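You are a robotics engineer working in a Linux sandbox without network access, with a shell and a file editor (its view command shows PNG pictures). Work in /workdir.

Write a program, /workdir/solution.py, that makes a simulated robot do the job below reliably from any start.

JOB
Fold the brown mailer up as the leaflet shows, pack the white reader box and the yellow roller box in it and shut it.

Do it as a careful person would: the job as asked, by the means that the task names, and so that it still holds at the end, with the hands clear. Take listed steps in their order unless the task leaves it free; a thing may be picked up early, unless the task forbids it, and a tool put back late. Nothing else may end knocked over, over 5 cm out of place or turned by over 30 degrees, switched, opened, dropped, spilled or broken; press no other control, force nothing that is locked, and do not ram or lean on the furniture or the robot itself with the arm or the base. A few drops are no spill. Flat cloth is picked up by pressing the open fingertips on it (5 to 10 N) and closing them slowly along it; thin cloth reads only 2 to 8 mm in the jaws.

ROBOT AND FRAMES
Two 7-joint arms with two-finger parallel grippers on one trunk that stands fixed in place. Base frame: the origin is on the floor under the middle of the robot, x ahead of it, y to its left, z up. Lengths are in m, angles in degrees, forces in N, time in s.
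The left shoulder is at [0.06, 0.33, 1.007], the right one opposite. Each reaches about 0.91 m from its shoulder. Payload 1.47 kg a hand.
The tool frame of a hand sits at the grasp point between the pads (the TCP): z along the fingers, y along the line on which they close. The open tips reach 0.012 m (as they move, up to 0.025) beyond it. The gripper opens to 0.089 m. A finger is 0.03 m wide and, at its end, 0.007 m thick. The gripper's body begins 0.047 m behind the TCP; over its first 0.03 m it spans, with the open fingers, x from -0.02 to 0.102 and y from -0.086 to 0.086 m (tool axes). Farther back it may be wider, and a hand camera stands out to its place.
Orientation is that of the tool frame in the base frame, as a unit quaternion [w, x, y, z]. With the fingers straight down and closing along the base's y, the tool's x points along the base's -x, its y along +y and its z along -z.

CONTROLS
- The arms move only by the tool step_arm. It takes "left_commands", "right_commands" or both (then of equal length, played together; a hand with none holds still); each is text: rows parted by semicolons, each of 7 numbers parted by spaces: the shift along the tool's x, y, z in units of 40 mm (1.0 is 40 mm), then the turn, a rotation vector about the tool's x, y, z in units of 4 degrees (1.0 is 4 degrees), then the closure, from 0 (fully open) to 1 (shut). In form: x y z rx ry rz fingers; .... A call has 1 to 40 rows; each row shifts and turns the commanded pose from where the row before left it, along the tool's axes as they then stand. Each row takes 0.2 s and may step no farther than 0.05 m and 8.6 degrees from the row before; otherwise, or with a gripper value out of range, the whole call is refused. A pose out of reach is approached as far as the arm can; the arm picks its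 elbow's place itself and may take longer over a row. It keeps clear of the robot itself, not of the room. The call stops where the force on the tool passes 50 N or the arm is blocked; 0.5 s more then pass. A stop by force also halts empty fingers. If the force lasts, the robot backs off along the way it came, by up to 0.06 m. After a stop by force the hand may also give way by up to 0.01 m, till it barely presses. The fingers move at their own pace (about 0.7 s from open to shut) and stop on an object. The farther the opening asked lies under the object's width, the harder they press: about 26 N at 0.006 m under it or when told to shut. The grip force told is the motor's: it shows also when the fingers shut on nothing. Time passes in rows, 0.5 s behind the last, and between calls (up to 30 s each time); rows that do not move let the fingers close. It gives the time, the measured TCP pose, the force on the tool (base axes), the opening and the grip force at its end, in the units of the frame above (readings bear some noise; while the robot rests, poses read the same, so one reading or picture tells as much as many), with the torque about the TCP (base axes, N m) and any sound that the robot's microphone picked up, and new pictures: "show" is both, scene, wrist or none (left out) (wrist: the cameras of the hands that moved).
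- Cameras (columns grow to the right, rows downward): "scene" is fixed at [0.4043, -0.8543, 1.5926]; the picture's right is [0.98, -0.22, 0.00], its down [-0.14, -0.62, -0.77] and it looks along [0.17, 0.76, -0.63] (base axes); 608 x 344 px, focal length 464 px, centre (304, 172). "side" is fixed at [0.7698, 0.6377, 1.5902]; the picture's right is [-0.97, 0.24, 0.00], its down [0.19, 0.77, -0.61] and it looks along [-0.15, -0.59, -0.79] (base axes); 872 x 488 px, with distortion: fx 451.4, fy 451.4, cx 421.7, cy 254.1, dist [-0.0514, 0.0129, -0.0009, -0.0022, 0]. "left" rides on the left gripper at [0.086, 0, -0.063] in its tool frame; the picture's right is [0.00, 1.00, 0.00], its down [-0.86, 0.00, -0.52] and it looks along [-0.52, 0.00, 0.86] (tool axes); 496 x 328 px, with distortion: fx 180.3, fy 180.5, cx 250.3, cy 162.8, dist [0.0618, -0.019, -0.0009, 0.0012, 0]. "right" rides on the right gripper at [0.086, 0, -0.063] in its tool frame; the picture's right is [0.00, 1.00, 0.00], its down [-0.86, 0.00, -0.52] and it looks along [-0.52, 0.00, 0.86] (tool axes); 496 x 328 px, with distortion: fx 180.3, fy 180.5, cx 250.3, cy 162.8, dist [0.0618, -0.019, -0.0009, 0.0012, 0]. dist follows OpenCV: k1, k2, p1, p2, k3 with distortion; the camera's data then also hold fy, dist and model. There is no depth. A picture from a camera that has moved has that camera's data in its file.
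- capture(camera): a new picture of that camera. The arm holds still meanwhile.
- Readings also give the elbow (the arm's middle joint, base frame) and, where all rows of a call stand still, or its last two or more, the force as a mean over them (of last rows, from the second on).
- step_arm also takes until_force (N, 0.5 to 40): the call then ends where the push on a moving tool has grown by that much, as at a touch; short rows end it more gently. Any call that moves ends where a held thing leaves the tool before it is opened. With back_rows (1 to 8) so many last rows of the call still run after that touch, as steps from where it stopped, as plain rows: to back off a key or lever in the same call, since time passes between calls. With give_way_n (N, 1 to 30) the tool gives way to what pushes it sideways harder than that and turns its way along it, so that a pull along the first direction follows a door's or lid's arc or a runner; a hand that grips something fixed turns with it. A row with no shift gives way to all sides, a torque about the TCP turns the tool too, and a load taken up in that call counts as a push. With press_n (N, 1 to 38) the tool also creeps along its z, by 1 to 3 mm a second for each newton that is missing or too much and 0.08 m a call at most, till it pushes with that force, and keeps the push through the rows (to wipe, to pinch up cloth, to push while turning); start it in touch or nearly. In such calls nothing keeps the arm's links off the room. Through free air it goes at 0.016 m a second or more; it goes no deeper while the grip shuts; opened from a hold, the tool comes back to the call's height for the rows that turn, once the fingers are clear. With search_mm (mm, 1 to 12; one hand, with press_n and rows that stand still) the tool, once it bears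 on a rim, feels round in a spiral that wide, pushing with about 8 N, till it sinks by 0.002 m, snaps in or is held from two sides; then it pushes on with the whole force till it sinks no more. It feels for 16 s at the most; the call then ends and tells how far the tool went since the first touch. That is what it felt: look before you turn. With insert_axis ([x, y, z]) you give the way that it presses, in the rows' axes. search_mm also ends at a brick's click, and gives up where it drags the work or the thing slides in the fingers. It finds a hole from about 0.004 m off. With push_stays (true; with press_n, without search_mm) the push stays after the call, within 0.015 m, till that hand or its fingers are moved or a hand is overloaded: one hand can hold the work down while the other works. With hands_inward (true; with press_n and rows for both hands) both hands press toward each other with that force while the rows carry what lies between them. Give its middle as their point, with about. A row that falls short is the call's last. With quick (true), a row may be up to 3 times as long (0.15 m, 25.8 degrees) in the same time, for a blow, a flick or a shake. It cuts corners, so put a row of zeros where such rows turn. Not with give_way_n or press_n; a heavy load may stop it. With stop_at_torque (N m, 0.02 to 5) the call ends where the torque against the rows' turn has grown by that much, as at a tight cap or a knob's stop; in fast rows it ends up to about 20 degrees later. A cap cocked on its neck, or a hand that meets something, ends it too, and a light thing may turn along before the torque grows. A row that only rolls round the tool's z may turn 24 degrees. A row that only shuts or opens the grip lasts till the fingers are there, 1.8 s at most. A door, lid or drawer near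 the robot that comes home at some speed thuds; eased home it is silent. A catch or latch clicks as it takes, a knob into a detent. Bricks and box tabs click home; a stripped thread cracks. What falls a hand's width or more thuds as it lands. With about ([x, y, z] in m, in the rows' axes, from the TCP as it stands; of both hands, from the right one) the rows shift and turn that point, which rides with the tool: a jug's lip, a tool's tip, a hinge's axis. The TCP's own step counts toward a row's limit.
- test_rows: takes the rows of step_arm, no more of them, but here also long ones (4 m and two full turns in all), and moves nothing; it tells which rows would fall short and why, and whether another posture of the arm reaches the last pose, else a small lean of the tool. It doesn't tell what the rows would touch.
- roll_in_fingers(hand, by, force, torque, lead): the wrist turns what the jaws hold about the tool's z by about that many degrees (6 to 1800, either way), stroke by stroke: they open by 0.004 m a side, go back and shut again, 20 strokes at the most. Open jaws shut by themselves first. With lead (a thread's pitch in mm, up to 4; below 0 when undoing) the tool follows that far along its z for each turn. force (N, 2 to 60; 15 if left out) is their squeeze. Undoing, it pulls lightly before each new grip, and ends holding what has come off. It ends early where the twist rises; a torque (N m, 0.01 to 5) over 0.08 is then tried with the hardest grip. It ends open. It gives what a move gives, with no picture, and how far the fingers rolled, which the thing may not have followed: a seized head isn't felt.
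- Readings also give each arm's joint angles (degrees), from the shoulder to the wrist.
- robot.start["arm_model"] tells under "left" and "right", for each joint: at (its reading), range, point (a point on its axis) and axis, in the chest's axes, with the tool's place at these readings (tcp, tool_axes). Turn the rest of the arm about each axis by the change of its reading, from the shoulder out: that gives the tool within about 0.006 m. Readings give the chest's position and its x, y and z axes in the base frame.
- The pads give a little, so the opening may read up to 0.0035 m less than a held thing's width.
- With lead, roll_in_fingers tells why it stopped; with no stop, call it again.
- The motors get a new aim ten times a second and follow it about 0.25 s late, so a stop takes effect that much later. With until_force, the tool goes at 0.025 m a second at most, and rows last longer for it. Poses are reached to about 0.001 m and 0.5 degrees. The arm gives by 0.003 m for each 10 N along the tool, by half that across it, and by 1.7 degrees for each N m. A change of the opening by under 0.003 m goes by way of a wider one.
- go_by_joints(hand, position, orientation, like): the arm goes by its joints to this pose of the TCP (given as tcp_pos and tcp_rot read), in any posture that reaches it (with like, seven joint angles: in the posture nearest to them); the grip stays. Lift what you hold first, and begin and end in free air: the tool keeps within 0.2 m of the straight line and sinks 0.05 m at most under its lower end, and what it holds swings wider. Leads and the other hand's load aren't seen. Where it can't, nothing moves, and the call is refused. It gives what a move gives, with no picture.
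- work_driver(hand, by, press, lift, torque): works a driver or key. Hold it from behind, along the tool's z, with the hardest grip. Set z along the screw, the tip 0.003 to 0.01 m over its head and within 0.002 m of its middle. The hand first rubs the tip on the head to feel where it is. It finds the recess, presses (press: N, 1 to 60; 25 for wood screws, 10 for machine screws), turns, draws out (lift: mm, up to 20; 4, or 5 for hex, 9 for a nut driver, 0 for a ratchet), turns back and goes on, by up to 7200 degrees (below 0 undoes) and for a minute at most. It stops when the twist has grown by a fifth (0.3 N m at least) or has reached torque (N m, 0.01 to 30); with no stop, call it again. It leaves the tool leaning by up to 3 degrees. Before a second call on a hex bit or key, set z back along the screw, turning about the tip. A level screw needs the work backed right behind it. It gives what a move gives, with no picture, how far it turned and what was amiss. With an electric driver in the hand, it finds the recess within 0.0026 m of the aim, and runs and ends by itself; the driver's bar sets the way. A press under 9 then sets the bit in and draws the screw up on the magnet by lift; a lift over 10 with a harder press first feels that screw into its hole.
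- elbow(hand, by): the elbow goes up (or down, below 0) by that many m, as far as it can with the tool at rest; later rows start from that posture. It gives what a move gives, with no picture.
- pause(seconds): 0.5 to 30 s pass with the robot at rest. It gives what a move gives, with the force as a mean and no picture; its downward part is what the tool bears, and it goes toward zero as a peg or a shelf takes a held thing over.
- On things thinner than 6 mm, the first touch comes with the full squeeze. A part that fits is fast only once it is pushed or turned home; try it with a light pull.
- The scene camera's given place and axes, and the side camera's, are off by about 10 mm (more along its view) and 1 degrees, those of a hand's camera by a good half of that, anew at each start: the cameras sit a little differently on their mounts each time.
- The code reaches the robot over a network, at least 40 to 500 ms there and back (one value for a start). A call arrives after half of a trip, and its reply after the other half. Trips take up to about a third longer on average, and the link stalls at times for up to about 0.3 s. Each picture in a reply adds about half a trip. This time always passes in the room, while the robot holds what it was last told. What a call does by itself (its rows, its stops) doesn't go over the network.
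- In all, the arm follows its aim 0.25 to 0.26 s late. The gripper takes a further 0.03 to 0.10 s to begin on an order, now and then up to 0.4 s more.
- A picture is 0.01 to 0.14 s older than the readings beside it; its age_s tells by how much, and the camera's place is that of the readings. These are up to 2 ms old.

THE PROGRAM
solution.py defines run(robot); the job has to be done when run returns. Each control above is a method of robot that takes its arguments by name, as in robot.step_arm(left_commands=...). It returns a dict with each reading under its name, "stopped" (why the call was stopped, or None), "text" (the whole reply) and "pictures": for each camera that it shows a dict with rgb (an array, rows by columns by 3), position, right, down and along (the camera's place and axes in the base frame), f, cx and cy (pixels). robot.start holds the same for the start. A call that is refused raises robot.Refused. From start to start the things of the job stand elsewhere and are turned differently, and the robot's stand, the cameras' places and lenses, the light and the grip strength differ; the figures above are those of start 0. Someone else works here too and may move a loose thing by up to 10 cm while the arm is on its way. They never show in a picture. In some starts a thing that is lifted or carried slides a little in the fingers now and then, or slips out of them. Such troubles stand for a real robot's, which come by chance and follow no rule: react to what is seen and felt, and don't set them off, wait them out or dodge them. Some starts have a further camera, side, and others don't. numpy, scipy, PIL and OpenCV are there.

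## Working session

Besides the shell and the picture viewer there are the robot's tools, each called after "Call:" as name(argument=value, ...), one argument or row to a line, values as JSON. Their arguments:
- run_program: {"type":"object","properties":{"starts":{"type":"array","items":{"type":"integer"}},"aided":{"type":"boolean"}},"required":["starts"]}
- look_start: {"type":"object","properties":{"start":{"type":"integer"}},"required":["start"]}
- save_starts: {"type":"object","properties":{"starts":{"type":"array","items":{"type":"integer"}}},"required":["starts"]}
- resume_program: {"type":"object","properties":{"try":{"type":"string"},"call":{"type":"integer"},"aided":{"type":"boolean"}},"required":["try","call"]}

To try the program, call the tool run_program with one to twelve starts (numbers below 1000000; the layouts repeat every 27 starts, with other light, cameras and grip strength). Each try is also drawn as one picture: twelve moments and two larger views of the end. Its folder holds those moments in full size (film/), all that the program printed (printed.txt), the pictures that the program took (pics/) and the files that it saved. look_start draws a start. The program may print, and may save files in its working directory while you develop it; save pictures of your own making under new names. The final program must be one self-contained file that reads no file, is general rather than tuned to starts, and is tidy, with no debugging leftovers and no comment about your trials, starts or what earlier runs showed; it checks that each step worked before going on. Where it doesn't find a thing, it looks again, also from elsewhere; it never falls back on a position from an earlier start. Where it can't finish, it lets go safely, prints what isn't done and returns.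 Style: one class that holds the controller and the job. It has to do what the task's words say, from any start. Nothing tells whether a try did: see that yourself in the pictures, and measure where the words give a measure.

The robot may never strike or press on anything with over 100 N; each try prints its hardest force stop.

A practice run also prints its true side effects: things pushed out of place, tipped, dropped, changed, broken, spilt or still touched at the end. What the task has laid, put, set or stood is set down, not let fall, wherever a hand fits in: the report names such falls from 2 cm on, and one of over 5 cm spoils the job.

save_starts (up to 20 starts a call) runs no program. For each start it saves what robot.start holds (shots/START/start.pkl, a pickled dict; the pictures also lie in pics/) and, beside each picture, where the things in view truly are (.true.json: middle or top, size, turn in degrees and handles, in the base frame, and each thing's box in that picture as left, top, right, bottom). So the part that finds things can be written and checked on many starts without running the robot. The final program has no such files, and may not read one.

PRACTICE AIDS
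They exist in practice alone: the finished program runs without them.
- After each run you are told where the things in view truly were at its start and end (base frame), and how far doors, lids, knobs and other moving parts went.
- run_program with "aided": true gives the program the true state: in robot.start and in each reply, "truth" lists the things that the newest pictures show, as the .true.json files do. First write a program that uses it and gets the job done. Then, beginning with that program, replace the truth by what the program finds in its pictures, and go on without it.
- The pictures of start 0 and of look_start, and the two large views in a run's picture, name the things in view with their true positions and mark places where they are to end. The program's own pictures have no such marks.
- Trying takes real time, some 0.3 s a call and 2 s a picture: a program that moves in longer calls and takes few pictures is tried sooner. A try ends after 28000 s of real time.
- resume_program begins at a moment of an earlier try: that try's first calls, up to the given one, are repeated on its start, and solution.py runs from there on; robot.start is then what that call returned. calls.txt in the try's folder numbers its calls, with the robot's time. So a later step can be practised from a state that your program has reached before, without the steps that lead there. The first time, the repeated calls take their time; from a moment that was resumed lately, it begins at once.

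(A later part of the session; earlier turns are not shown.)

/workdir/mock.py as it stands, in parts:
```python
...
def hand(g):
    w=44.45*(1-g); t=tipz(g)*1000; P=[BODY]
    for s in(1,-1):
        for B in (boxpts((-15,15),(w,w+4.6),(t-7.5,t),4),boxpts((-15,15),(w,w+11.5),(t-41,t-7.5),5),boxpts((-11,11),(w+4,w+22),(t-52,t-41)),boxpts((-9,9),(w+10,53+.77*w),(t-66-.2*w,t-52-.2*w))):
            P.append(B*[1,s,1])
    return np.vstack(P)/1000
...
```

```bash
cd /workdir; cat src/70_shut.py; sed -n 89,112p runs/066_start1023/log.txt | cut -c1-300; cat runs/066_start1023/printed.txt runs/066_start1021/printed.txt
```

```text
    # ---------------------------------------------------------------- lid

    def lid_lean(self):
        return np.clip(self.angle['back wall'] + self.angle['lid'] - 90, -5, 15)

    def fold_tuck_flap(self):
        """Pinch the tuck flap from the side and turn it far over."""
        def pinching(angle, u, closure):
            crease = on_lid(lean, 0, LID)
            return self.turned(self.at(crease + (u, 0, 28), sideways((1, 0, 0), (0, 0, -1)), closure),
                               crease, (1, 0, 0), lean + angle)

        self.hold_side_wall(LEFT)
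        self.ready(RIGHT, 0)
        self.look()
        lean, start = self.lid_lean(), self.angle['tuck flap']
        self.swing(RIGHT, pinching(start, 200, 0.5))
        self.move({RIGHT: [pinching(start, u, closure) for u, closure in ((110, 0.5), (66, 0.5), (66, 1), (66, 1))]})
        self.check_grip(RIGHT, 'tuck flap')
        self.move({RIGHT: [pinching(angle, 66, 1) for angle in np.linspace(start, 110, 15)]})
        self.check_grip(RIGHT, 'tuck flap')
        self.move({RIGHT: [pinching(angle, 66, 1) for angle in np.linspace(102, 60, 6)]
                   + [pinching(60, u, 0.7) for u in (66, 66, 160)] + [pinching(30, 200, 1)]})
        self.angle['tuck flap'] = 54
        self.ready(RIGHT, 0)

    def fold_wing(self, side):
        """Sweep a wing of the lid far in."""
        def behind(angle, shift=(0, 0, 0)):
            axes = sideways((*heading(np.interp(angle, [0, 60, 150], [20, 5, -20])), 0.4), (0, 0, 1))
            radius = np.interp(angle, [0, 60, 120], [42, 40, 38])
            tipped = lean + np.interp(angle, [0, 30, 90, 150], [0, 7, 0, -7])
            point = on_lid(tipped, WING_U + radius * cosd(angle), 56, radius * sind(angle))
            push = on_lid(tipped, -sind(angle), 0, cosd(angle)) - on_lid(tipped, 0, 0)
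            return self.at(touching(point, push, axes) + shift, axes, side=side)

        if self.holds[side]:
            self.release(side)
        self.hold_side_wall(-side)
        self.ready(side, 180)
        self.look()
        lean, name = self.lid_lean(), HAND[side] + ' lid wing'
        self.strokes(side, [behind(0, shift) for shift in ((70, 15, 40), (30, 15, 0), (0, 12, 0))],
                     [behind(angle) for angle in (*range(0, 136, 15), 152)],
                     [behind(angle) for angle in (135, 120, 100, 80, 60)]
                     + [behind(60, shift) for shift in ((60, -20, 20), (110, -20, 50))])
        self.angle[name] = 80
        self.park(side)
        self.check(**{name: 68})

    def lean_on_left_wall(self, u):
        """Press on the left wall's top with the leaning fingers, whose side then funnels the wing in from u."""
        height = RIM_Z + (SIDE_U + 1.2 - u) * sind(28) / cosd(28)
        self.move({LEFT: [self.at((u + out, -3, height + rise), downward(0, 28, 0), 1, (-15, 0, 0), LEFT)
                          for out, rise in ((12, 8), (0, 3))]})
        self.press(LEFT, 15)
        self.holds[LEFT] = 'wall top'

    def shut_lid(self):
        """Bring the lid down with the open jaws astride its corner, so that wing and tuck flap go in with it."""
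        def at_wing(angle, length, u, width, gap=0):
            axes = downward(40, 22, 0)
            point = on_lid(angle, u - width * axes[0, 1], length, -1.3 - gap)
            return self.at(point, axes, closure_for(width), (-15, -width / 2, 0))

        def at_corner(length, u, width, axes):
            return self.at(on_lid(54, u, length, -1.3), axes, closure_for(width), (-15, -width / 2, 0))

        def at_flap(angle, bend, radius):
            back = on_lid(angle, 45, 68, -1.3)
            span = on_lid(angle, 45, LID + radius * cosd(bend) + 1.3 * sind(bend),
                          radius * sind(bend) - 1.3 * cosd(bend)) - back
            width = np.linalg.norm(span)
            return self.at(back, downward(0, np.degrees(np.arctan2(-span[2], -span[1])), -90), closure_for(width),
                           (0, -width / 2, 0))

        def on_top(angle, length, lean):
            return self.at(on_lid(angle, 30, length, -1.3), downward(0, lean, 90), 0.35, (0, -33.5 if lean > 0 else -29, 0))

        for side in HAND:
            if self.holds[side]:
                self.release(side)
            self.ready(side, 0)
        self.look('lid')
        self.move({LEFT: [self.at((u, -3, z), downward(0, 28, 0), 1, (-15, 0, 0), LEFT) for u, z in ((170, 120), (125, 80))]})
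        self.lean_on_left_wall(85)
        start = at_wing(self.lid_lean(), 78, 125, 85, 10)
        self.strokes(RIGHT, [self.shifted(start, shift) for shift in ((40, 0, 90), (10, 0, 40), (0, 0, 0))],
                     [at_wing(*step) for step in ((10, 76, 110, 70), (18, 72, 97, 58), (26, 66, 88, 52), (34, 60, 84, 50),
                                                  (40, 57, 84, 50))],
                     [at_wing(angle, 56, 84, 48) for angle in (44, 48, 51, 54)],
                     [at_corner(60, 55, 70, downward(40, 18, 10)), at_corner(66, 55, 88, downward(35, 20, 68)),
                      at_corner(68, 50, 88, downward(18, 25, 90)), at_corner(68, 35, 88, downward(0, 25, 90))],
                     [at_flap(54, bend, radius) for bend, radius in ((55, 44), (70, 42), (85, 40), (100, 38), (115, 36))],
                     [at_flap(*step) for step in ((57, 115, 35), (60, 115, 34), (63, 113, 32), (66, 110, 30), (69, 106, 28))])
        self.lean_on_left_wall(93)
        self.strokes(RIGHT, [on_top(*step) for step in ((70, 72, -8), (74, 76, 5), (80, 80, 14), (86, 84, 18), (90, 86, 18),
                                                        (93, 86, 18))],
                     [on_top(angle, 86, 18) for angle in (90, 85, 75)])
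        self.move({RIGHT: [self.here(RIGHT, (30, 0, 90))]})
        self.angle.update({'lid': 90, 'tuck flap': 88, 'left lid wing': 89, 'right lid wing': 89})
        self.park(RIGHT)
        self.release(LEFT)
        self.move({side: [self.here(side, closure=0)] * 3 for side in HAND})
        self.check(lid=76)
 189.4 fold_ear:1066 R [169.5  18.   90.8] 0 F[-1.1  0.4 -0.2] L [-49.5 -61.2  17.9] 3 F[-2.8 -1.6 17.8] G20,22 fw74 lfe-5 rbe74 rfe75 bw64 lbe-1
 191.5 fold_ears:1081 R [196.2 -45.6 210.1] 0 F[-0.6 -0.6  0. ] L [-49.5 -61.   17.7] 3 F[-2.1 -1.1 14.7] G20,22 fw74 lfe-5 bw64 rfe75 lbe-1 rbe74 lid1 llw1
  LOOK fold_ears:1082 q0.89 err [ 1.  -0.1] -0.6 at 442 -114 -85.6 tilt 0 *bw65/64 *rfe78/75 *rbe78/74
== STAGE 5 fold in the left ears 191.5
 193.4 release:897 R [195.7 -45.8 209.9] 0 F[ 0.2  0.4 -0.1] L [-51.8 -61.3  14.4] 31 F[-0.  -0.4  0.3] G20,0 fw73 lfe-5 bw64 rfe75 lbe-1 rbe74 lid1 llw1
 195.0 release:902 R [195.7 -45.7 209.9] 0 F[-0.5 -0.4 -0.2] L [-51.9 -83.7  99.6] 31 F[-0.9 -0.8 -0.1] G20,0 fw73 lfe-5 rfe75 bw64 lbe-1 lid1 llw1 rbe74
 196.9 release:904 R [195.3 -45.6 210.1] 0 F[-0.2  0.  -0.9] L [-201.9  -13.7  210.5] 31 F[ 0.6 -0.5  0.3] G20,0 llw1 rfe75 lfe-5 rbe74 lbe-1
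 198.0 fold_ears:1073 R [195.4 -45.6 210. ] 0 F[-0.3  0.2 -0.2] L [-201.4  -14.2  210.4] 31 F[0.1 0.2 0.6] G20,0 llw1 rfe75 lfe-5 rbe74 lbe-1
 199.1 hold_front_wall:924 R [196.6 -45.4 210.1] 0 F[0.2 0.8 0.5] L [-201.4  -14.3  210.5] 31 F[-0.2 -0.1  0.1] G20,0 llw1 rfe75 lfe-5 rbe74 lbe-1
  LOOK hold_front_wall:925 q0.92 err [-0.2 -0.2] 0.4 at 442 -113 -85.6 tilt 0 rfe78/75 rbe78/74
 203.2 hold_front_wall:927 R [ 49.9 -60.4  18.6] 3 F[-0.6 -0.9 -0.3] L [-200.1  -14.4  210.4] 31 F[ 0.7 -0.6  0.3] G22,0 llw1 rfe75 lfe-5 rbe74 lbe-1 fw74 bw64 lid1
 204.3 hold_front_wall:932 R [ 49.3 -59.7  15.6] 3 F[-0.1  0.2 -0.5] L [-200.1  -14.3  210.6] 31 F[ 0.1 -0.   0.6] G22,0 fw74 rfe75 rbe74 bw63 lfe-5 lid1 
   !! stopped in row 3 (right hand): the force on the tool passed its limit at 50 N (the readings are from after the stop); the commanded pose is now the measured one
== TROUBLE RuntimeError('the arm was stopped: stopped in row 3 (right hand): the force on the tool passed its limit at 50 N (the readings are from after the stop); the commanded pose is now the measured one')
 205.0 release:904 R [ 49.3 -59.7  15.6] 3 F[-0.3 -0.1  0.8] L [-201.2  -14.3  210.5] 31 F[ 0.1 -0.6  0.4] G22,0 fw74 rfe75 rbe74 bw63 lfe-5 lid1
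 206.6 release:897 R [ 49.3 -59.7  15.5] 31 F[ 0.2 -0.8  0.8] L [-201.1  -14.3  210.5] 31 F[0.2 0.4 0.3] G0,0 fw73 rfe75 rbe74 bw63 lfe-5 lid1
 208.4 release:902 R [ 49.1 -82.2  97.2] 31 F[-0.5 -0.2  0. ] L [-201.   -14.4  210.4] 31 F[-0.3 -0.2  0.1] G0,0 fw73 rfe75 rbe74 bw63 lfe-5 llw1 lid1
 209.9 release:904 R [197.4 -44.8 210.7] 31 F[-0.5 -0.1  1. ] L [-201.1  -14.4  210.5] 31 F[-0.6  0.6 -1.1] G0,0 llw1 rfe75 lfe-5 rbe74 lbe-1
 210.8 fold_ears:1073 R [197.4 -44.7 210.7] 31 F[ 0.3 -0.   0.8] L [-201.1  -14.3  210.5] 31 F[ 0.5 -0.8  0.6] G0,0 llw1 rfe75 lfe-5 rbe74 lbe-1
 211.7 hold_front_wall:924 R [197.1 -44.5 210. ] 31 F[ 0.3  1.  -0.1] L [-201.4  -14.4  209.7] 31 F[0.4 0.3 0.4] G0,0 llw1 rfe75 lfe-5 rbe74 lbe-1
  LOOK hold_front_wall:925 q0.89 err [-0.4 -0.2] 0.3 at 443 -113 -85.7 tilt 0 
 215.8 hold_front_wall:927 R [ 49.  -61.3  19. ] 3 F[-0.5  0.8  1.1] L [-201.4  -16.2  209.7] 31 F[-0.7 -0.9  0.1] G22,0 llw1 rfe75 lfe-5 rbe74 lbe-1 fw75 bw62
 217.6 hold_front_wall:932 R [ 50.7 -64.1  14.1] 3 F[0.  0.2 0.2] L [-201.3  -16.   209.6] 31 F[-0.3  0.9 -0.6] G22,0 fw75 rfe74 rbe74 bw61 lfe-5
  LOOK fold_ears:1075 q0.87 err [-0.6  0.2] -0.1 at 439 -115 -86.1 tilt 0 
Trying to fold in the left ears: the arm was stopped: stopped in row 3 (right hand): the force on the tool passed its limit at 50 N (the readings are from after the stop); the commanded pose is now the measured one
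The mailer is folded, packed and shut.
Trying to pack the white reader box: the white reader box has slipped from the fingers
The mailer is folded, packed and shut.
```

```bash
cd /workdir; grep -n -A22 "^204.3 \|^217.6 \|^203.2 " runs/066_start1023/raw.txt | cut -c1-400 | grep -v "left_\|chest"; grep -n "hold_front_wall:932" runs/066_*/log.txt | cut -c1-200 | head -40
```

```text
1531:203.2 hold_front_wall:927 clock: 203.2
1540-right_tcp_pos: [0.379, -0.1677, 0.7822]
1541-right_tcp_rot: [-0.097, 0.728, -0.672, 0.089]
1542-right_force: [-0.9, 0.5, -0.3]
1543-right_moment: [0.0, 0.01, 0.04]
1544-right_opening: 0.0029
1545-right_grip_force: 22.2
1546-right_joint angles: [-24.6, -3.8, 50.5, 162.6, -22.5, 6.3, 133.8]
1547-right_elbow: [0.0891, -0.2991, 1.3046]
1548-right joints allow a turn about the tool's z of: [110.0, -320.0]
1551:204.3 hold_front_wall:932 clock: 204.3
1560-right_tcp_pos: [0.3795, -0.167, 0.7792]
1561-right_tcp_rot: [-0.098, 0.727, -0.674, 0.092]
1562-right_force: [0.2, 0.1, -0.5]
1563-right_moment: [-0.02, -0.03, 0.04]
1564-right_opening: 0.0029
1565-right_grip_force: 21.7
1566-right_joint angles: [-30.3, -2.3, 54.2, 161.6, -33.5, 6.2, 142.7]
1567-right_elbow: [0.0967, -0.304, 1.3043]
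1568-right joints allow a turn about the tool's z of: [110.0, -320.0]
1571-stops so far: 1, the hardest at 50 N
1572-stopped in row 3 (right hand): the force on the tool passed its limit at 50 N (the readings are from after the stop); the commanded pose is now the measured one
1573-205.0 release:904 clock: 205.0
--
1720:217.6 hold_front_wall:932 clock: 217.6
1730-right_tcp_pos: [0.3764, -0.1683, 0.7777]
1731-right_tcp_rot: [-0.095, 0.725, -0.677, 0.089]
1732-right_force: [0.2, 0.0, 0.2]
1733-right_mean force: [-4.02, -1.68, 13.85]
1734-right_still pressing with: 15
1735-right_moment: [-0.06, -0.02, -0.02]
1736-right_opening: 0.0027
1737-right_grip_force: 22.1
1738-right_joint angles: [-31.4, -2.9, 56.1, 162.3, -29.4, 6.0, 139.9]
1739-right_elbow: [0.0979, -0.2991, 1.3006]
1740-right joints allow a turn about the tool's z of: [110.0, -320.0]
runs/066_start1010/log.txt:82: 181.1 hold_front_wall:932 R [199.1 -33.  210.1] 0 F[0.1 0.1 0.1] L [-50.4 -61.1  17.7] 3 F[ 0.6  0.5 10. ] G21,24 fw74 lfe-6 bw67 lbe-1 rfe-6 lid1 llw1
runs/066_start1010/log.txt:100: 212.3 hold_front_wall:932 R [ 48.9 -60.7  18. ] 3 F[-0.2 -1.6 13.1] L [-199.7  -27.9  210. ] 31 F[1.1 0.2 0.7] G24,0 fw74 rfe76 rbe75 bw64 lfe-6 lid1 llw1
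runs/066_start1012/log.txt:90: 192.3 hold_front_wall:932 R [200.2 -27.6 210. ] 0 F[0.1 0.  0.5] L [-49.  -60.7  19.2] 3 F[ 0.6 -0.9 12.7] G17,18 fw74 lfe-4 bw66 lbe-1 rfe-4 lid1 llw1
runs/066_start1012/log.txt:108: 222.8 hold_front_wall:932 R [ 50.8 -61.3  15.7] 3 F[ 2.2 -1.5 18.9] L [-199.7  -31.6  210.3] 31 F[ 0.2  0.3 -0.8] G18,0 fw74 rfe75 rbe74 bw63 lfe-4 llw1
runs/066_start1016/log.txt:79: 186.1 hold_front_wall:932 R [201.8  -3.3 209.8] 0 F[ 0.4 -0.4  0.4] L [-49.  -62.1  20.4] 3 F[-0.6 -1.4 16.4] G22,23 fw74 lfe-2 bw67 lbe-1 rfe-2 lid1 llw1
runs/066_start1016/log.txt:97: 218.7 hold_front_wall:932 R [ 50.3 -61.6  19.1] 3 F[ 3.9 -2.5 16.8] L [-193.4  -56.9  210.6] 31 F[ 0.  -0.7 -1.3] G23,0 fw74 rfe75 rbe75 bw63 lfe-2 lbe-1
runs/066_start1017/log.txt:79: 181.6 hold_front_wall:932 R [201.6  15.3 210.2] 0 F[ 0.7 -0.2  0.4] L [-51.8 -62.3  18.5] 3 F[ 0.  -1.4 13.9] G23,25 fw74 lfe-4 bw65 lbe-1 rfe-4 lid1 llw1
runs/066_start1017/log.txt:97: 215.8 hold_front_wall:932 R [ 49.8 -61.   18.4] 3 F[ 2.7 -1.9 14.7] L [-187.2  -75.   210.3] 31 F[-0.4 -0.2  0.4] G25,0 fw74 rfe75 rbe75 bw62 lfe-4 lid1 lbe-1
runs/066_start1018/log.txt:81: 171.3 hold_front_wall:932 R [199.8 -29.2 209.9] 0 F[-0.2 -0.3  0.2] L [-50.4 -59.9  18. ] 3 F[-2.  -1.3 15.2] G23,25 fw74 lfe-4 bw66 lbe-1 rfe-4 lid1 llw1
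runs/066_start1018/log.txt:99: 204.1 hold_front_wall:932 R [ 49.7 -62.   19.5] 3 F[ 3.  -2.8 17.9] L [-199.2  -31.1  209.9] 31 F[ 0.5 -0.3 -0.6] G25,0 fw74 rfe75 rbe77 bw61 lfe-4 lid1 llw1
runs/066_start1020/log.txt:80: 171.7 hold_front_wall:932 R [201.9 -12.8 210.2] 0 F[1.1 0.2 0.7] L [-50.4 -61.7  19.4] 3 F[-1.4 -2.5 18.7] G23,25 fw74 lfe-5 bw64 lbe-1 rfe-5 lid1 llw1
runs/066_start1020/log.txt:98: 204.5 hold_front_wall:932 R [ 51.1 -61.4  17.9] 3 F[ 1.4 -0.2 16.9] L [-195.8  -46.3  210. ] 31 F[-0.3  0.6  0.5] G26,0 fw75 rfe75 rbe74 bw63 lfe-5 lid1 llw1
runs/066_start1021/log.txt:81: 189.4 hold_front_wall:932 R [199.6 -33.6 210.3] 0 F[ 0.2 -0.   0.9] L [-50.1 -61.2  17.3] 3 F[-2.3 -2.5 18.4] G23,25 fw74 lfe-1 bw67 lbe-1 rfe-1 lid1 llw1
runs/066_start1021/log.txt:99: 224.3 hold_front_wall:932 R [ 50.9 -61.7  18.3] 3 F[ 2.5 -1.4 16.5] L [-200.1  -27.8  210. ] 31 F[-0.  -0.4  0.1] G24,0 fw74 rfe76 rbe76 bw63 lfe-1 lid1
runs/066_start1022/log.txt:80: 172.1 hold_front_wall:932 R [199.4 -30.2 210. ] 0 F[-0.2  0.2 -0.3] L [-50.3 -62.5  19.6] 3 F[-0.6 -0.5 15.4] G22,26 fw74 lfe-6 bw66 lbe-1 rfe-6 lid1 llw1 rlw1
runs/066_start1022/log.txt:98: 204.7 hold_front_wall:932 R [ 49.5 -61.4  18.4] 3 F[ 0.9  0.1 12.5] L [-199.7  -28.   210.7] 31 F[ 0.1  0.7 -0.7] G25,0 fw74 rfe74 rbe78 bw63 lfe-6 lid1 rlw1 llw1
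runs/066_start1023/log.txt:82: 173.8 hold_front_wall:932 R [196.7 -45.7 209.9] 0 F[ 0.7 -0.1  0.3] L [-49.5 -61.1  18.6] 3 F[-5.4 -2.2 17.4] G21,22 fw75 lfe-5 bw65 lbe-1 rfe-5 lid1 llw1
runs/066_start1023/log.txt:100: 204.3 hold_front_wall:932 R [ 49.3 -59.7  15.6] 3 F[-0.1  0.2 -0.5] L [-200.1  -14.3  210.6] 31 F[ 0.1 -0.   0.6] G22,0 fw74 rfe75 rbe74 bw63 lfe-5 lid1 
runs/066_start1023/log.txt:111: 217.6 hold_front_wall:932 R [ 50.7 -64.1  14.1] 3 F[0.  0.2 0.2] L [-201.3  -16.   209.6] 31 F[-0.3  0.9 -0.6] G22,0 fw75 rfe74 rbe74 bw61 lfe-5
runs/066_start41/log.txt:80: 187.1 hold_front_wall:932 R [200.3 -31.2 210.3] 0 F[ 0.   0.3 -0.4] L [-49.2 -61.1  18.6] 3 F[-3.1 -3.3 16.8] G23,25 fw74 lfe-7 bw67 lbe-1 rfe-7 lid1 llw1
runs/066_start41/log.txt:98: 222.1 hold_front_wall:932 R [ 50.2 -61.6  18. ] 3 F[ 1.2 -2.4 13.9] L [-199.7  -27.5  210.2] 31 F[ 0.1 -0.1  0.1] G25,0 fw74 rfe75 rbe78 bw64 lfe-7 lid1 llw1
```

View /workdir/runs/066_start1023/film.png

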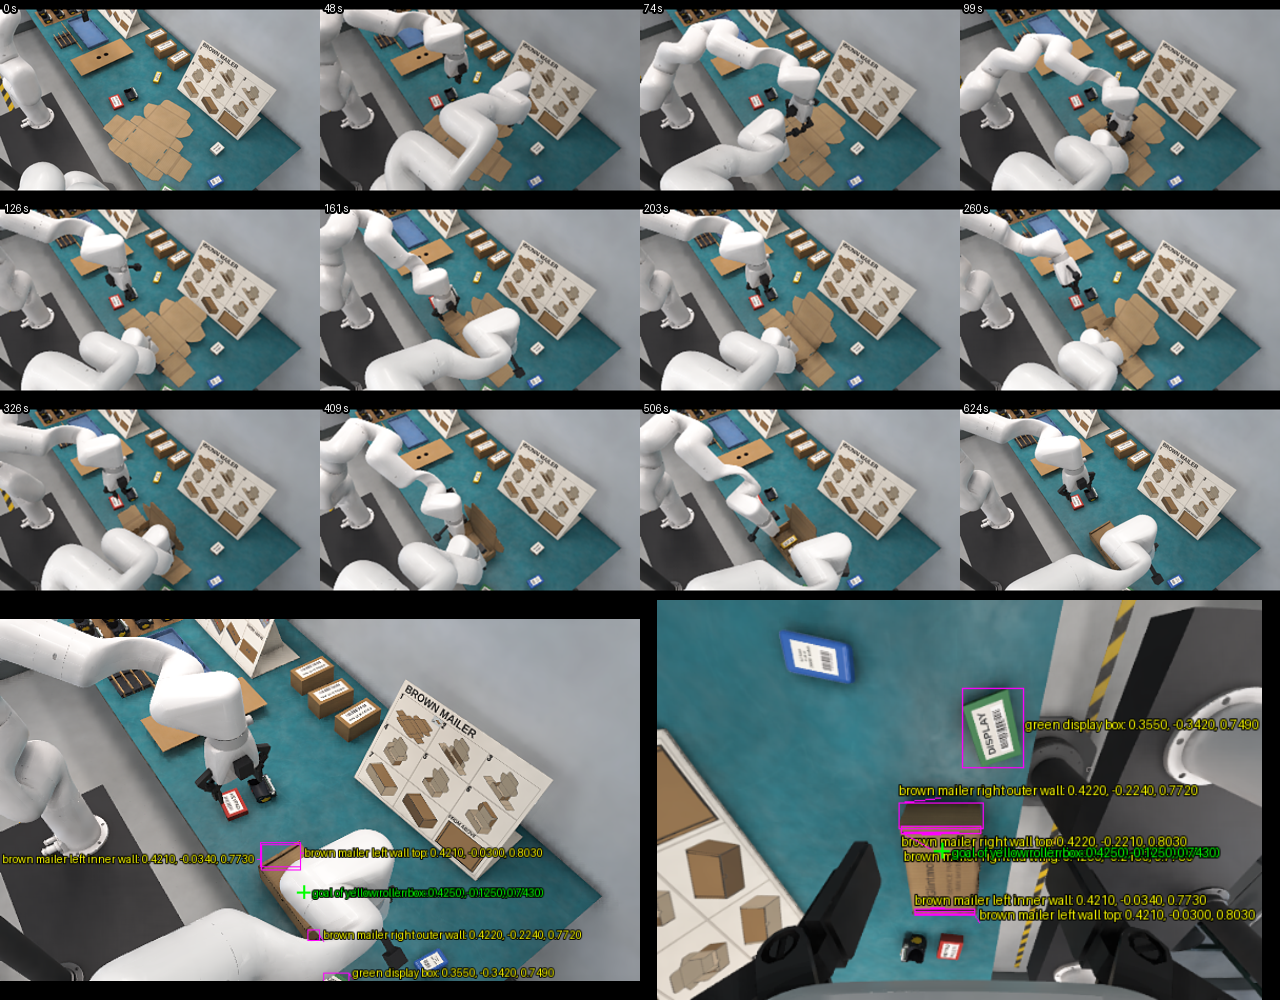

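```bash
cd /workdir; cat src/40_slide.py; cat > /tmp/j6.py <<'EOF'
import re,sys,glob
for run in sorted(glob.glob('/workdir/runs/066_*'))+sorted(glob.glob('/workdir/runs/063_*')):
    txt=open(run+'/raw.txt').read()
    blocks=re.split(r'\n(?=\d+\.\d \w+:\d+ clock)',txt)
    out={}
    for b in blocks:
        head=b.split('\n')[0].split()
        for hand in('left','right'):
            m=re.search(hand+r'_joint angles: \[(.*?)\]',b)
            if m:
                j=[float(x) for x in m.group(1).split(',')]
                k=(hand[0],head[1].split(':')[0])
                if abs(j[5])<22: out[k]=min(out.get(k,99),j[5])
    log=open(run+'/log.txt').read()
    at=re.findall(r'LOOK.* at (\S+ \S+ \S+) tilt',log)
    print(run[-14:],at[3] if len(at)>3 else '',{f'{a}:{b}':v for (a,b),v in out.items()})
EOF
python /tmp/j6.py
```

```text
    # ---------------------------------------------------------------- placing the blank

    def map_bench(self, views):
        """Cells of 5 mm on which something stands, and the x of the bench's front edge."""
        grid = self.bench_grid(5)
        clear = ndimage.binary_closing(self.clear_ground(views, grid) > 0.5, np.ones((2, 2)))
        labels, _ = ndimage.label(clear)
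        clear = labels == np.argmax(np.bincount(labels[clear]))
        edge = np.median(grid[clear.argmax(0), 0, 0][np.abs(grid[0, :, 1]) < 400])
        return ~clear & (grid[..., 0] > edge + 15), edge

    @staticmethod
    def footprint(yaw, extra=()):
        """Cells of 5 mm that the turned blank covers, with further outlines."""
        shape = np.zeros((131, 131), np.uint8)
        for outline in [panel[3] for panel in PANELS.values()] + list(extra):
            corners = np.array(outline) @ yawed(yaw)[:2, :2].T / 5 + 65
            cv2.fillPoly(shape, [np.int32(np.round(corners[:, ::-1]))], 1)
        return shape.astype(np.float32)

    def plan_route(self, blocked, edge):
        """Poses along which the blank slides, clear of other things, to where both arms can fold it."""
        yaws = self.yaw - wrap(self.yaw + 90, 4) + np.arange(0, 360, 4)
        near = cv2.GaussianBlur(blocked.astype(np.float32), (0, 0), 1.2)
        crowding, cramped = (np.array([cv2.filter2D(near, -1, self.footprint(yaw, extra))[::2, ::2] for yaw in yaws])
                             for extra in ((), ELBOW_ROOM))
        yaw, x, y = np.meshgrid(yaws, np.arange(*AREA[0], 10), np.arange(*AREA[1], 10), indexing='ij')
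        nearest_notch = x - NOTCH[1] * sind(yaw) - NOTCH[0] * np.abs(cosd(yaw))
        toll = 1 + crowding + (np.maximum(edge + 70 - x, 0) + np.maximum(max(320, edge + 25) - nearest_notch, 0)) / 4
        awkward = 30 * np.maximum(np.abs(wrap(yaw + 90)) - 2, 0) + 8 * np.maximum(np.abs(x - 470) - 30, 0)
        awkward += 3 * np.maximum(np.abs(y - 20) - 50, 0)
        for side, (u, v) in FARTHEST_WRIST.items():
            stretch = np.hypot(x + u * cosd(yaw) - v * sind(yaw) - self.shoulder(side)[0],
                               y + u * sind(yaw) + v * cosd(yaw) - self.shoulder(side)[1])
            awkward += 25 * np.maximum(stretch - EASY_REACH, 0)
        nodes = np.arange(toll.size).reshape(toll.shape)
        links = [(nodes, np.roll(nodes, 1, 0)), (nodes[:, 1:], nodes[:, :-1]), (nodes[..., 1:], nodes[..., :-1])]
        first, second = (np.concatenate([link[end].ravel() for link in links]) for end in (0, 1))
        graph = sparse.coo_matrix((2 * (toll.flat[first] + toll.flat[second]), (first, second)), (toll.size,) * 2)
        start = np.argmin(np.hypot(x - self.origin[0], y - self.origin[1]) + np.abs(wrap(yaw - self.yaw)))
        spent, before = dijkstra(graph, directed=False, indices=start, return_predecessors=True)
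        path = [np.argmin(spent + 120 * (spent > 0) + (awkward + 25 * cramped + 80 * toll).ravel())]
        while path[0] != start:
            path.insert(0, before[path[0]])
        route = np.c_[x.flat[path], y.flat[path], np.unwrap(yaw.flat[path], period=360)].astype(float)
        route[:, 2] += self.yaw - route[0, 2] - wrap(self.yaw - route[0, 2])
        route[0] = *self.origin[:2], self.yaw
        return ndimage.gaussian_filter1d(np.pad(route, ((2, 2), (0, 0)), 'edge'), 1, 0, mode='nearest')

    def swept(self, route):
        """Cells of 5 mm that the blank passes over on a route, and that the hands need at its end."""
        area = np.zeros(self.bench_grid(5).shape[:2], np.float32)
        for index, (x, y, yaw) in enumerate(route):
            shape = self.footprint(yaw, ELBOW_ROOM if index == len(route) - 1 else ())
            shift = np.array([[1, 0, (y - AREA[1][0]) / 5 - 65], [0, 1, (x - AREA[0][0]) / 5 - 65]])
            area = np.maximum(area, cv2.warpAffine(shape, shift, area.shape[::-1]))
        return area > 0.5

    def covered(self, box, margin):
        """Cells of 5 mm within a margin of a box."""
        local = (self.bench_grid(5) - box['middle']) @ yawed(box['yaw'])
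        return (np.abs(local[..., :2]) < np.array(box['size'][:2]) / 2 + margin).all(-1)

    def in_notch(self, pose, side, notch, camera, out=0, z=0):
        """Waypoint with the shut fingers edgewise in the notch between an ear and a wing, for the blank at a pose.

        Their bevelled flat sides would climb the card. Far from its shoulder the hand leans to reach."""
        point = np.array([NOTCH[0] + out, NOTCH[1] + out / 4, z])
        position = self.at(point, downward(camera), side=notch, place=pose)[0]
        lean = np.clip((np.linalg.norm((position - self.shoulder(side))[:2]) - 680) / 4.5, 0, 14)
        axes = downward(camera, lean, -90 * side * notch)
        return self.at(point + (0, 0, 15 * sind(lean)), axes, side=notch, place=pose)

    def wrist_roll(self, side, waypoint):
        """Bearing of the hand's camera from the way out from its shoulder; the wrist ends near 175 either way."""
        outward, camera = waypoint[0] - self.shoulder(side), waypoint[1][:, 0]
        return wrap(np.degrees(np.arctan2(camera[1], camera[0]) - np.arctan2(outward[1], outward[0])))

    def slide(self, route):
        """Set a finger into the notch on each side of the blank and carry it along a route between them."""
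        facing = RIGHT if sind(np.mean(route[:, 2])) < 0 else LEFT
        grips = {}
        for side in HAND:
            grips[side] = min(((side, side * facing, camera) for camera in (90, 270)), key=lambda grip: max(
                abs(self.wrist_roll(side, self.in_notch(pose, *grip))) for pose in route))
            self.swing(side, self.in_notch(route[0], *grips[side], 15, 150))
        self.move({side: [self.in_notch(route[0], *grip, 4, 110)] for side, grip in grips.items()})
        if self.look():
            raise RuntimeError('the blank has been moved')
        start = *self.origin[:2], route[0, 2] + wrap(self.yaw - route[0, 2])
        self.move({side: [self.in_notch(start, *grip, 4, z) for z in (70, 35, 15, 6, 1.5)]
                   for side, grip in grips.items()})
        self.move({side: [self.here(side)] * 5 for side in HAND}, press_n=5)
        for side in HAND:
            if min(self.tip(side, (edge, 0, 0))[2] for edge in (-15, 15)) > 1.6:
                raise RuntimeError('the %s finger missed its notch' % HAND[side])
        heights = {side: self.aim[side][0][2] - self.in_notch(start, *grips[side])[0][2] for side in HAND}
        poses = ndimage.zoom(np.vstack([start, route[1:]]), (2, 1), order=1)
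        self.move({side: [self.in_notch(pose, *grip, z=heights[side]) for pose in poses]
                   for side, grip in grips.items()}, press_n=5)
        self.move({side: [self.in_notch(route[-1], *grip, out, z) for out, z in ((7, 2), (8, 20), (8, 110), (15, 150))]
                   for side, grip in grips.items()})
        self.set_frame(route[-1][:2], route[-1][2])
        self.look()

    def place_blank(self):
        """Bring the blank square in front of the robot, after taking the things to pack out of its way."""
        views = self.survey()
        seen, edge = self.map_bench(views)
        self.boxes = {name: self.find_box(name, views) for name in GOODS}
        found = [name for name in GOODS if self.boxes[name]]
        self.blocked = seen.copy()
        for name in found:
            self.blocked &= ~self.covered(self.boxes[name], 12)
        for _ in range(5):
            movable = np.any([self.blocked] + [self.covered(self.boxes[name], 2) for name in found], 0)
            route = self.plan_route(np.maximum(self.blocked, 0.15 * movable), edge)
            self.reserved = self.swept(route) | (self.bench_grid(5)[..., 0] < edge)
            for name in found:
                if (self.reserved & self.covered(self.boxes[name], 2)).any():
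                    self.set_aside(name, *self.pick_up(name))
            if np.abs((route[-1] - route[0]) / (15, 15, 3.5)).max() < 1:
                return
            if sind(self.yaw) < 0.2:
                self.slide(route)
            else:  # The lid points at the robot, so the hands change sides on the way.
                self.slide(route[:np.argmax(sind(route[:, 2]) < 0) + 1])
                self.move({side: [self.station(side, self.bearing(side), 300)] for side in HAND})
        raise RuntimeError('the blank does not follow the fingers')
/066_start1010 502 21 -89.3 {'r:fold_front_wall': 18.8, 'r:hold_front_wall': 20.2, 'r:start_back_crease': 20.4, 'r:fold_back_wall': 20.6, 'r:hold_flat': 20.6, 'r:release': 16.0, 'l:hold_front_wall': 18.8, 'l:fold_ear': 15.4, 'r:fold_ear': 18.2, 'l:fold_ears': 18.4, 'l:release': 14.6, 'r:fold_ears': 19.7, 'r:raise_side': 10.6, 'l:raise_side': 7.3, 'l:square_walls': 18.6, 'l:pinch_ears': 20.8, 'l:leave_ears': 20.9, 'l:roll_side': 20.3, 'l:latch': 20.2, 'l:hold_side_wall': 15.4, 'r:hold_side_wall': 17.4, 'r:leave_ears': 17.3, 'r:roll_side': 16.5, 'r:latch': 16.5, 'l:fold_tuck_flap': 14.6, 'l:fold_wing': 14.3, 'r:fold_wing': 17.5}
/066_start1012 437 -55 -91.0 {'r:fold_front_wall': 12.6, 'r:hold_front_wall': 14.7, 'r:start_back_crease': 14.6, 'r:fold_back_wall': 14.8, 'r:hold_flat': 14.9, 'r:release': 9.7, 'l:hold_front_wall': 20.3, 'l:fold_ear': 15.7, 'r:fold_ear': 9.1, 'l:fold_ears': 20.0, 'l:release': 20.3, 'r:fold_ears': 14.6, 'r:raise_side': 3.3, 'l:raise_side': 9.3, 'r:straddle_ears': 18.1, 'r:pinch_ears': 18.3, 'r:drag_ears': 14.3, 'r:ease_ears': 16.8, 'r:square_walls': 17.9, 'l:square_walls': 21.5, 'l:pinch_ears': 21.2, 'l:leave_ears': 21.5, 'l:roll_side': 21.1, 'l:latch': 21.0, 'l:hold_side_wall': 21.1, 'r:hold_side_wall':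 10.1, 'r:leave_ears': 10.2, 'r:roll_side': 9.4, 'r:latch': 9.6, 'r:set_down': 17.4, 'l:fold_tuck_flap': 20.9, 'l:fold_wing': 20.7, 'r:fold_wing': 9.4, 'r:shut_lid': 21.3, 'r:lean_on_left_wall': 21.3}
/066_start1016 503 61 -97.4 {'l:hold_front_wall': 11.9, 'l:fold_ear': 11.6, 'r:fold_ear': 17.6, 'l:fold_ears': 11.6, 'l:release': 12.5, 'r:raise_side': 14.7, 'l:raise_side': 5.6, 'l:square_walls': 12.5, 'l:straddle_ears': 19.4, 'l:pinch_ears': 17.9, 'l:leave_ears': 17.8, 'l:roll_side': 17.7, 'l:latch': 17.7, 'l:hold_side_wall': 15.0, 'l:set_down': 12.8, 'l:fold_tuck_flap': 14.5, 'l:fold_wing': 14.1, 'r:hold_side_wall': 17.6, 'r:fold_wing': 17.5, 'r:release': 18.2}
/066_start1017 501 59 -102.8 {'l:hold_front_wall': 10.2, 'l:fold_ear': 10.0, 'r:fold_ear': 16.0, 'l:fold_ears': 9.9, 'l:release': 6.9, 'r:raise_side': 14.7, 'l:raise_side': 5.9, 'l:square_walls': 10.1, 'l:straddle_ears': 20.7, 'l:pinch_ears': 19.2, 'l:leave_ears': 19.1, 'l:roll_side': 19.1, 'l:latch': 19.1, 'l:hold_side_wall': 8.6, 'l:set_down': 19.6, 'l:fold_tuck_flap': 7.2, 'l:fold_wing': 7.1}
/066_start1018 503 50 -90.1 {'r:fold_front_wall': 20.9, 'l:hold_front_wall': 16.7, 'l:fold_ear': 14.6, 'r:fold_ear': 19.4, 'l:fold_ears': 16.5, 'l:release': 13.3, 'r:raise_side': 12.5, 'l:raise_side': 6.2, 'l:square_walls': 17.5, 'l:straddle_ears': 21.4, 'l:pinch_ears': 19.7, 'l:leave_ears': 19.9, 'l:roll_side': 19.5, 'l:latch': 19.6, 'l:hold_side_wall': 13.8, 'r:hold_side_wall': 19.3, 'r:leave_ears': 19.2, 'r:roll_side': 18.5, 'r:latch': 18.5, 'r:release': 18.0, 'l:set_down': 13.0, 'l:fold_tuck_flap': 13.2, 'l:fold_wing': 13.1, 'r:fold_wing': 20.4}
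/066_start1020 440 7 -94.6 {'r:fold_front_wall': 20.6, 'r:hold_front_wall': 18.7, 'r:start_back_crease': 18.8, 'r:fold_back_wall': 18.8, 'r:hold_flat': 18.8, 'r:release': 18.6, 'l:hold_front_wall': 16.7, 'l:fold_ear': 12.0, 'r:fold_ear': 12.7, 'l:fold_ears': 17.1, 'l:release': 12.3, 'r:fold_ears': 18.7, 'r:raise_side': 8.2, 'l:raise_side': 4.2, 'l:square_walls': 16.6, 'r:drag_ears': 18.7, 'r:ease_ears': 20.6, 'l:straddle_ears': 18.7, 'l:pinch_ears': 17.0, 'l:leave_ears': 17.0, 'l:roll_side': 16.4, 'l:latch': 16.6, 'l:hold_side_wall': 12.6, 'r:hold_side_wall': 18.9, 'r:leave_ears': 18.9, 'r:roll_side': 18.3, 'r:latch': 18.4, 'r:pick_up': 14.5, 'l:set_down': 21.8, 'l:fold_tuck_flap': 12.1, 'l:fold_wing': 11.9, 'r:fold_wing': 19.5}
/066_start1021 481 101 -89.3 {'l:hold_front_wall': 12.4, 'l:fold_ear': 10.6, 'r:fold_ear': 20.5, 'l:fold_ears': 12.3, 'l:release': 8.4, 'r:raise_side': 15.2, 'l:raise_side': 2.2, 'l:square_walls': 12.8, 'l:straddle_ears': 17.3, 'l:pinch_ears': 15.3, 'l:leave_ears': 15.3, 'l:roll_side': 15.0, 'l:latch': 15.1, 'l:hold_side_wall': 8.8, 'l:set_down': 18.8, 'l:fold_tuck_flap': 8.2, 'l:fold_wing': 8.0}
/066_start1022 399 10 -90.0 {'r:fold_front_wall': 18.6, 'r:hold_front_wall': 18.3, 'r:start_back_crease': 18.7, 'r:fold_back_wall': 18.7, 'r:hold_flat': 18.7, 'l:hold_flat': 20.2, 'l:release': 13.2, 'r:release': 18.0, 'l:fold_back_wall': 20.2, 'l:hold_front_wall': 17.6, 'l:fold_ear': 8.6, 'r:fold_ear': 10.2, 'l:fold_ears': 17.3, 'r:fold_ears': 18.0, 'r:raise_side': 6.6, 'l:raise_side': 3.8, 'l:square_walls': 15.2, 'r:drag_ears': 17.2, 'r:ease_ears': 18.6, 'r:square_walls': 19.8, 'l:straddle_ears': 16.9, 'r:straddle_ears': 19.8, 'l:pinch_ears': 14.8, 'r:pinch_ears': 20.1, 'l:leave_ears': 15.2, 'l:roll_side': 14.4, 'l:latch': 14.4, 'l:hold_side_wall': 13.6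, 'r:hold_side_wall': 17.7, 'r:leave_ears': 17.7, 'r:roll_side': 17.2, 'r:latch': 17.3, 'l:pick_up': 13.2, 'l:set_down': 18.9, 'l:fold_tuck_flap': 13.2, 'l:fold_wing': 12.9, 'r:fold_wing': 17.6}
/066_start1023 441 -111 -85.0 {'r:fold_front_wall': 5.6, 'r:hold_front_wall': 6.0, 'r:start_back_crease': 6.1, 'r:fold_back_wall': 6.2, 'r:hold_flat': 6.2, 'r:release': 5.0, 'r:fold_ear': 8.0, 'l:fold_ear': 16.0, 'r:fold_ears': 8.8, 'r:raise_side': -1.5, 'l:raise_side': 18.7, 'r:straddle_ears': 15.8, 'r:pinch_ears': 16.1, 'r:drag_ears': 11.0, 'r:ease_ears': 14.1, 'r:square_walls': 15.7, 'r:hold_side_wall': 5.1, 'r:leave_ears': 4.9, 'r:roll_side': 4.1, 'r:latch': 4.1, 'r:set_down': 12.2, 'r:fold_wing': 4.4, 'r:shut_lid': 17.5, 'r:lean_on_left_wall': 17.7}
ns/066_start41 479 -22 -89.6 {'r:fold_front_wall': 16.7, 'r:hold_front_wall': 17.4, 'r:start_back_crease': 18.0, 'r:fold_back_wall': 18.5, 'r:hold_flat': 18.6, 'r:release': 13.4, 'l:hold_front_wall': 21.3, 'l:fold_ear': 16.4, 'r:fold_ear': 13.7, 'l:fold_ears': 21.0, 'l:release': 17.2, 'r:fold_ears': 17.0, 'r:raise_side': 6.4, 'l:raise_side': 9.1, 'l:square_walls': 21.5, 'r:drag_ears': 18.0, 'r:ease_ears': 20.5, 'l:pinch_ears': 21.5, 'l:leave_ears': 21.7, 'l:roll_side': 21.4, 'l:latch': 21.4, 'l:hold_side_wall': 17.6, 'r:hold_side_wall': 14.6, 'r:leave_ears': 14.5, 'r:roll_side': 13.7, 'r:latch': 13.7, 'r:pick_up': 18.9, 'l:fold_tuck_flap': 17.1, 'l:fold_wing': 16.9, 'r:fold_wing': 14.9}
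ns/063_start27 472 91 -89.4 {'l:hold_front_wall': 12.5, 'l:fold_ear': 10.1, 'r:fold_ear': 20.2, 'l:fold_ears': 12.3, 'l:release': 8.7, 'r:raise_side': 14.0, 'l:raise_side': 2.2, 'l:square_walls': 13.2, 'l:straddle_ears': 16.5, 'l:pinch_ears': 15.1, 'l:leave_ears': 15.2, 'l:roll_side': 14.7, 'l:latch': 14.8, 'l:hold_side_wall': 9.6, 'r:release': 21.8, 'l:set_down': 17.2, 'l:fold_tuck_flap': 8.9, 'l:fold_wing': 8.7}
ns/063_start32 454 71 254.5 {'l:hold_front_wall': 11.0, 'l:fold_ear': 11.0, 'r:fold_ear': 15.4, 'l:fold_ears': 11.1, 'l:release': 6.6, 'r:raise_side': 12.5, 'l:raise_side': 3.3, 'l:square_walls': 11.4, 'l:straddle_ears': 17.8, 'l:pinch_ears': 16.0, 'l:leave_ears': 16.2, 'l:roll_side': 15.8, 'l:latch': 15.8, 'l:hold_side_wall': 7.3, 'l:set_down': 18.7, 'l:fold_tuck_flap': 6.6}
ns/063_start39 482 39 -94.4 {'r:fold_front_wall': 21.9, 'l:hold_front_wall': 15.1, 'l:fold_ear': 13.7, 'r:fold_ear': 17.0, 'l:fold_ears': 15.1, 'l:release': 11.4, 'r:raise_side': 12.6, 'l:raise_side': 4.2, 'l:square_walls': 15.2, 'l:straddle_ears': 20.2, 'l:pinch_ears': 18.4, 'l:leave_ears': 18.5, 'l:roll_side': 18.0, 'l:latch': 18.1, 'l:hold_side_wall': 11.6, 'r:hold_side_wall': 21.3, 'r:leave_ears': 21.3, 'r:roll_side': 20.8, 'r:latch': 20.7, 'r:release': 19.9, 'l:fold_tuck_flap': 11.1, 'l:fold_wing': 11.0, 'r:fold_wing': 20.9}
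ns/063_start41  {}
ns/063_start42 448 73 -90.6 {'l:hold_front_wall': 13.4, 'l:fold_ear': 9.0, 'r:fold_ear': 17.3, 'l:fold_ears': 13.2, 'l:release': 8.9, 'r:raise_side': 11.7, 'l:raise_side': 1.4, 'l:square_walls': 13.8, 'l:straddle_ears': 16.7, 'l:pinch_ears': 14.7, 'l:leave_ears': 14.7, 'l:roll_side': 14.2, 'l:latch': 14.3, 'l:hold_side_wall': 9.9, 'r:release': 21.8, 'l:set_down': 15.9, 'l:fold_tuck_flap': 8.9, 'l:fold_wing': 8.8}
ns/063_start43 452 -30 -90.7 {'r:fold_front_wall': 9.8, 'r:hold_front_wall': 17.4, 'r:start_back_crease': 17.7, 'r:fold_back_wall': 17.8, 'r:hold_flat': 17.8, 'r:release': 13.5, 'l:hold_front_wall': 20.5, 'l:fold_ear': 14.6, 'r:fold_ear': 11.8, 'l:fold_ears': 20.1, 'l:release': 17.9, 'r:fold_ears': 17.1, 'r:raise_side': 5.7, 'l:raise_side': 9.6, 'r:drag_ears': 16.6, 'r:ease_ears': 19.0, 'r:square_walls': 20.8, 'r:straddle_ears': 21.4, 'l:straddle_ears': 21.9, 'l:square_walls': 20.2, 'l:pinch_ears': 19.7, 'r:pinch_ears': 21.4, 'l:leave_ears': 20.2, 'l:roll_side': 19.7, 'l:latch': 19.9, 'l:hold_side_wall': 17.9, 'r:hold_side_wall': 14.0, 'r:leave_ears': 14.0, 'r:roll_side': 13.3, 'r:latch': 13.3, 'l:fold_tuck_flap': 17.5, 'l:fold_wing': 17.4, 'r:fold_wing': 13.5}
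ns/063_start45 500 58 -102.5 {'l:hold_front_wall': 10.5, 'l:fold_ear': 9.8, 'r:fold_ear': 15.5, 'l:fold_ears': 9.9, 'l:release': 8.2, 'r:raise_side': 14.4, 'l:raise_side': 5.1, 'l:square_walls': 11.1, 'l:straddle_ears': 20.7, 'l:pinch_ears': 18.6, 'l:leave_ears': 18.8, 'l:roll_side': 18.5, 'l:latch': 18.6, 'l:hold_side_wall': 9.2, 'l:fold_tuck_flap': 8.3}
ns/063_start53 514 102 -93.9 {'l:hold_front_wall': 11.1, 'l:fold_ear': 10.8, 'r:fold_ear': 20.2, 'l:fold_ears': 10.8, 'l:release': 7.3, 'r:raise_side': 18.9, 'l:raise_side': 4.1, 'l:square_walls': 11.2, 'l:straddle_ears': 18.7, 'l:pinch_ears': 17.2, 'l:leave_ears': 17.5, 'l:roll_side': 17.0, 'l:latch': 17.0, 'l:hold_side_wall': 9.2, 'l:set_down': 18.8, 'l:fold_tuck_flap': 8.3, 'l:fold_wing': 8.1}
```

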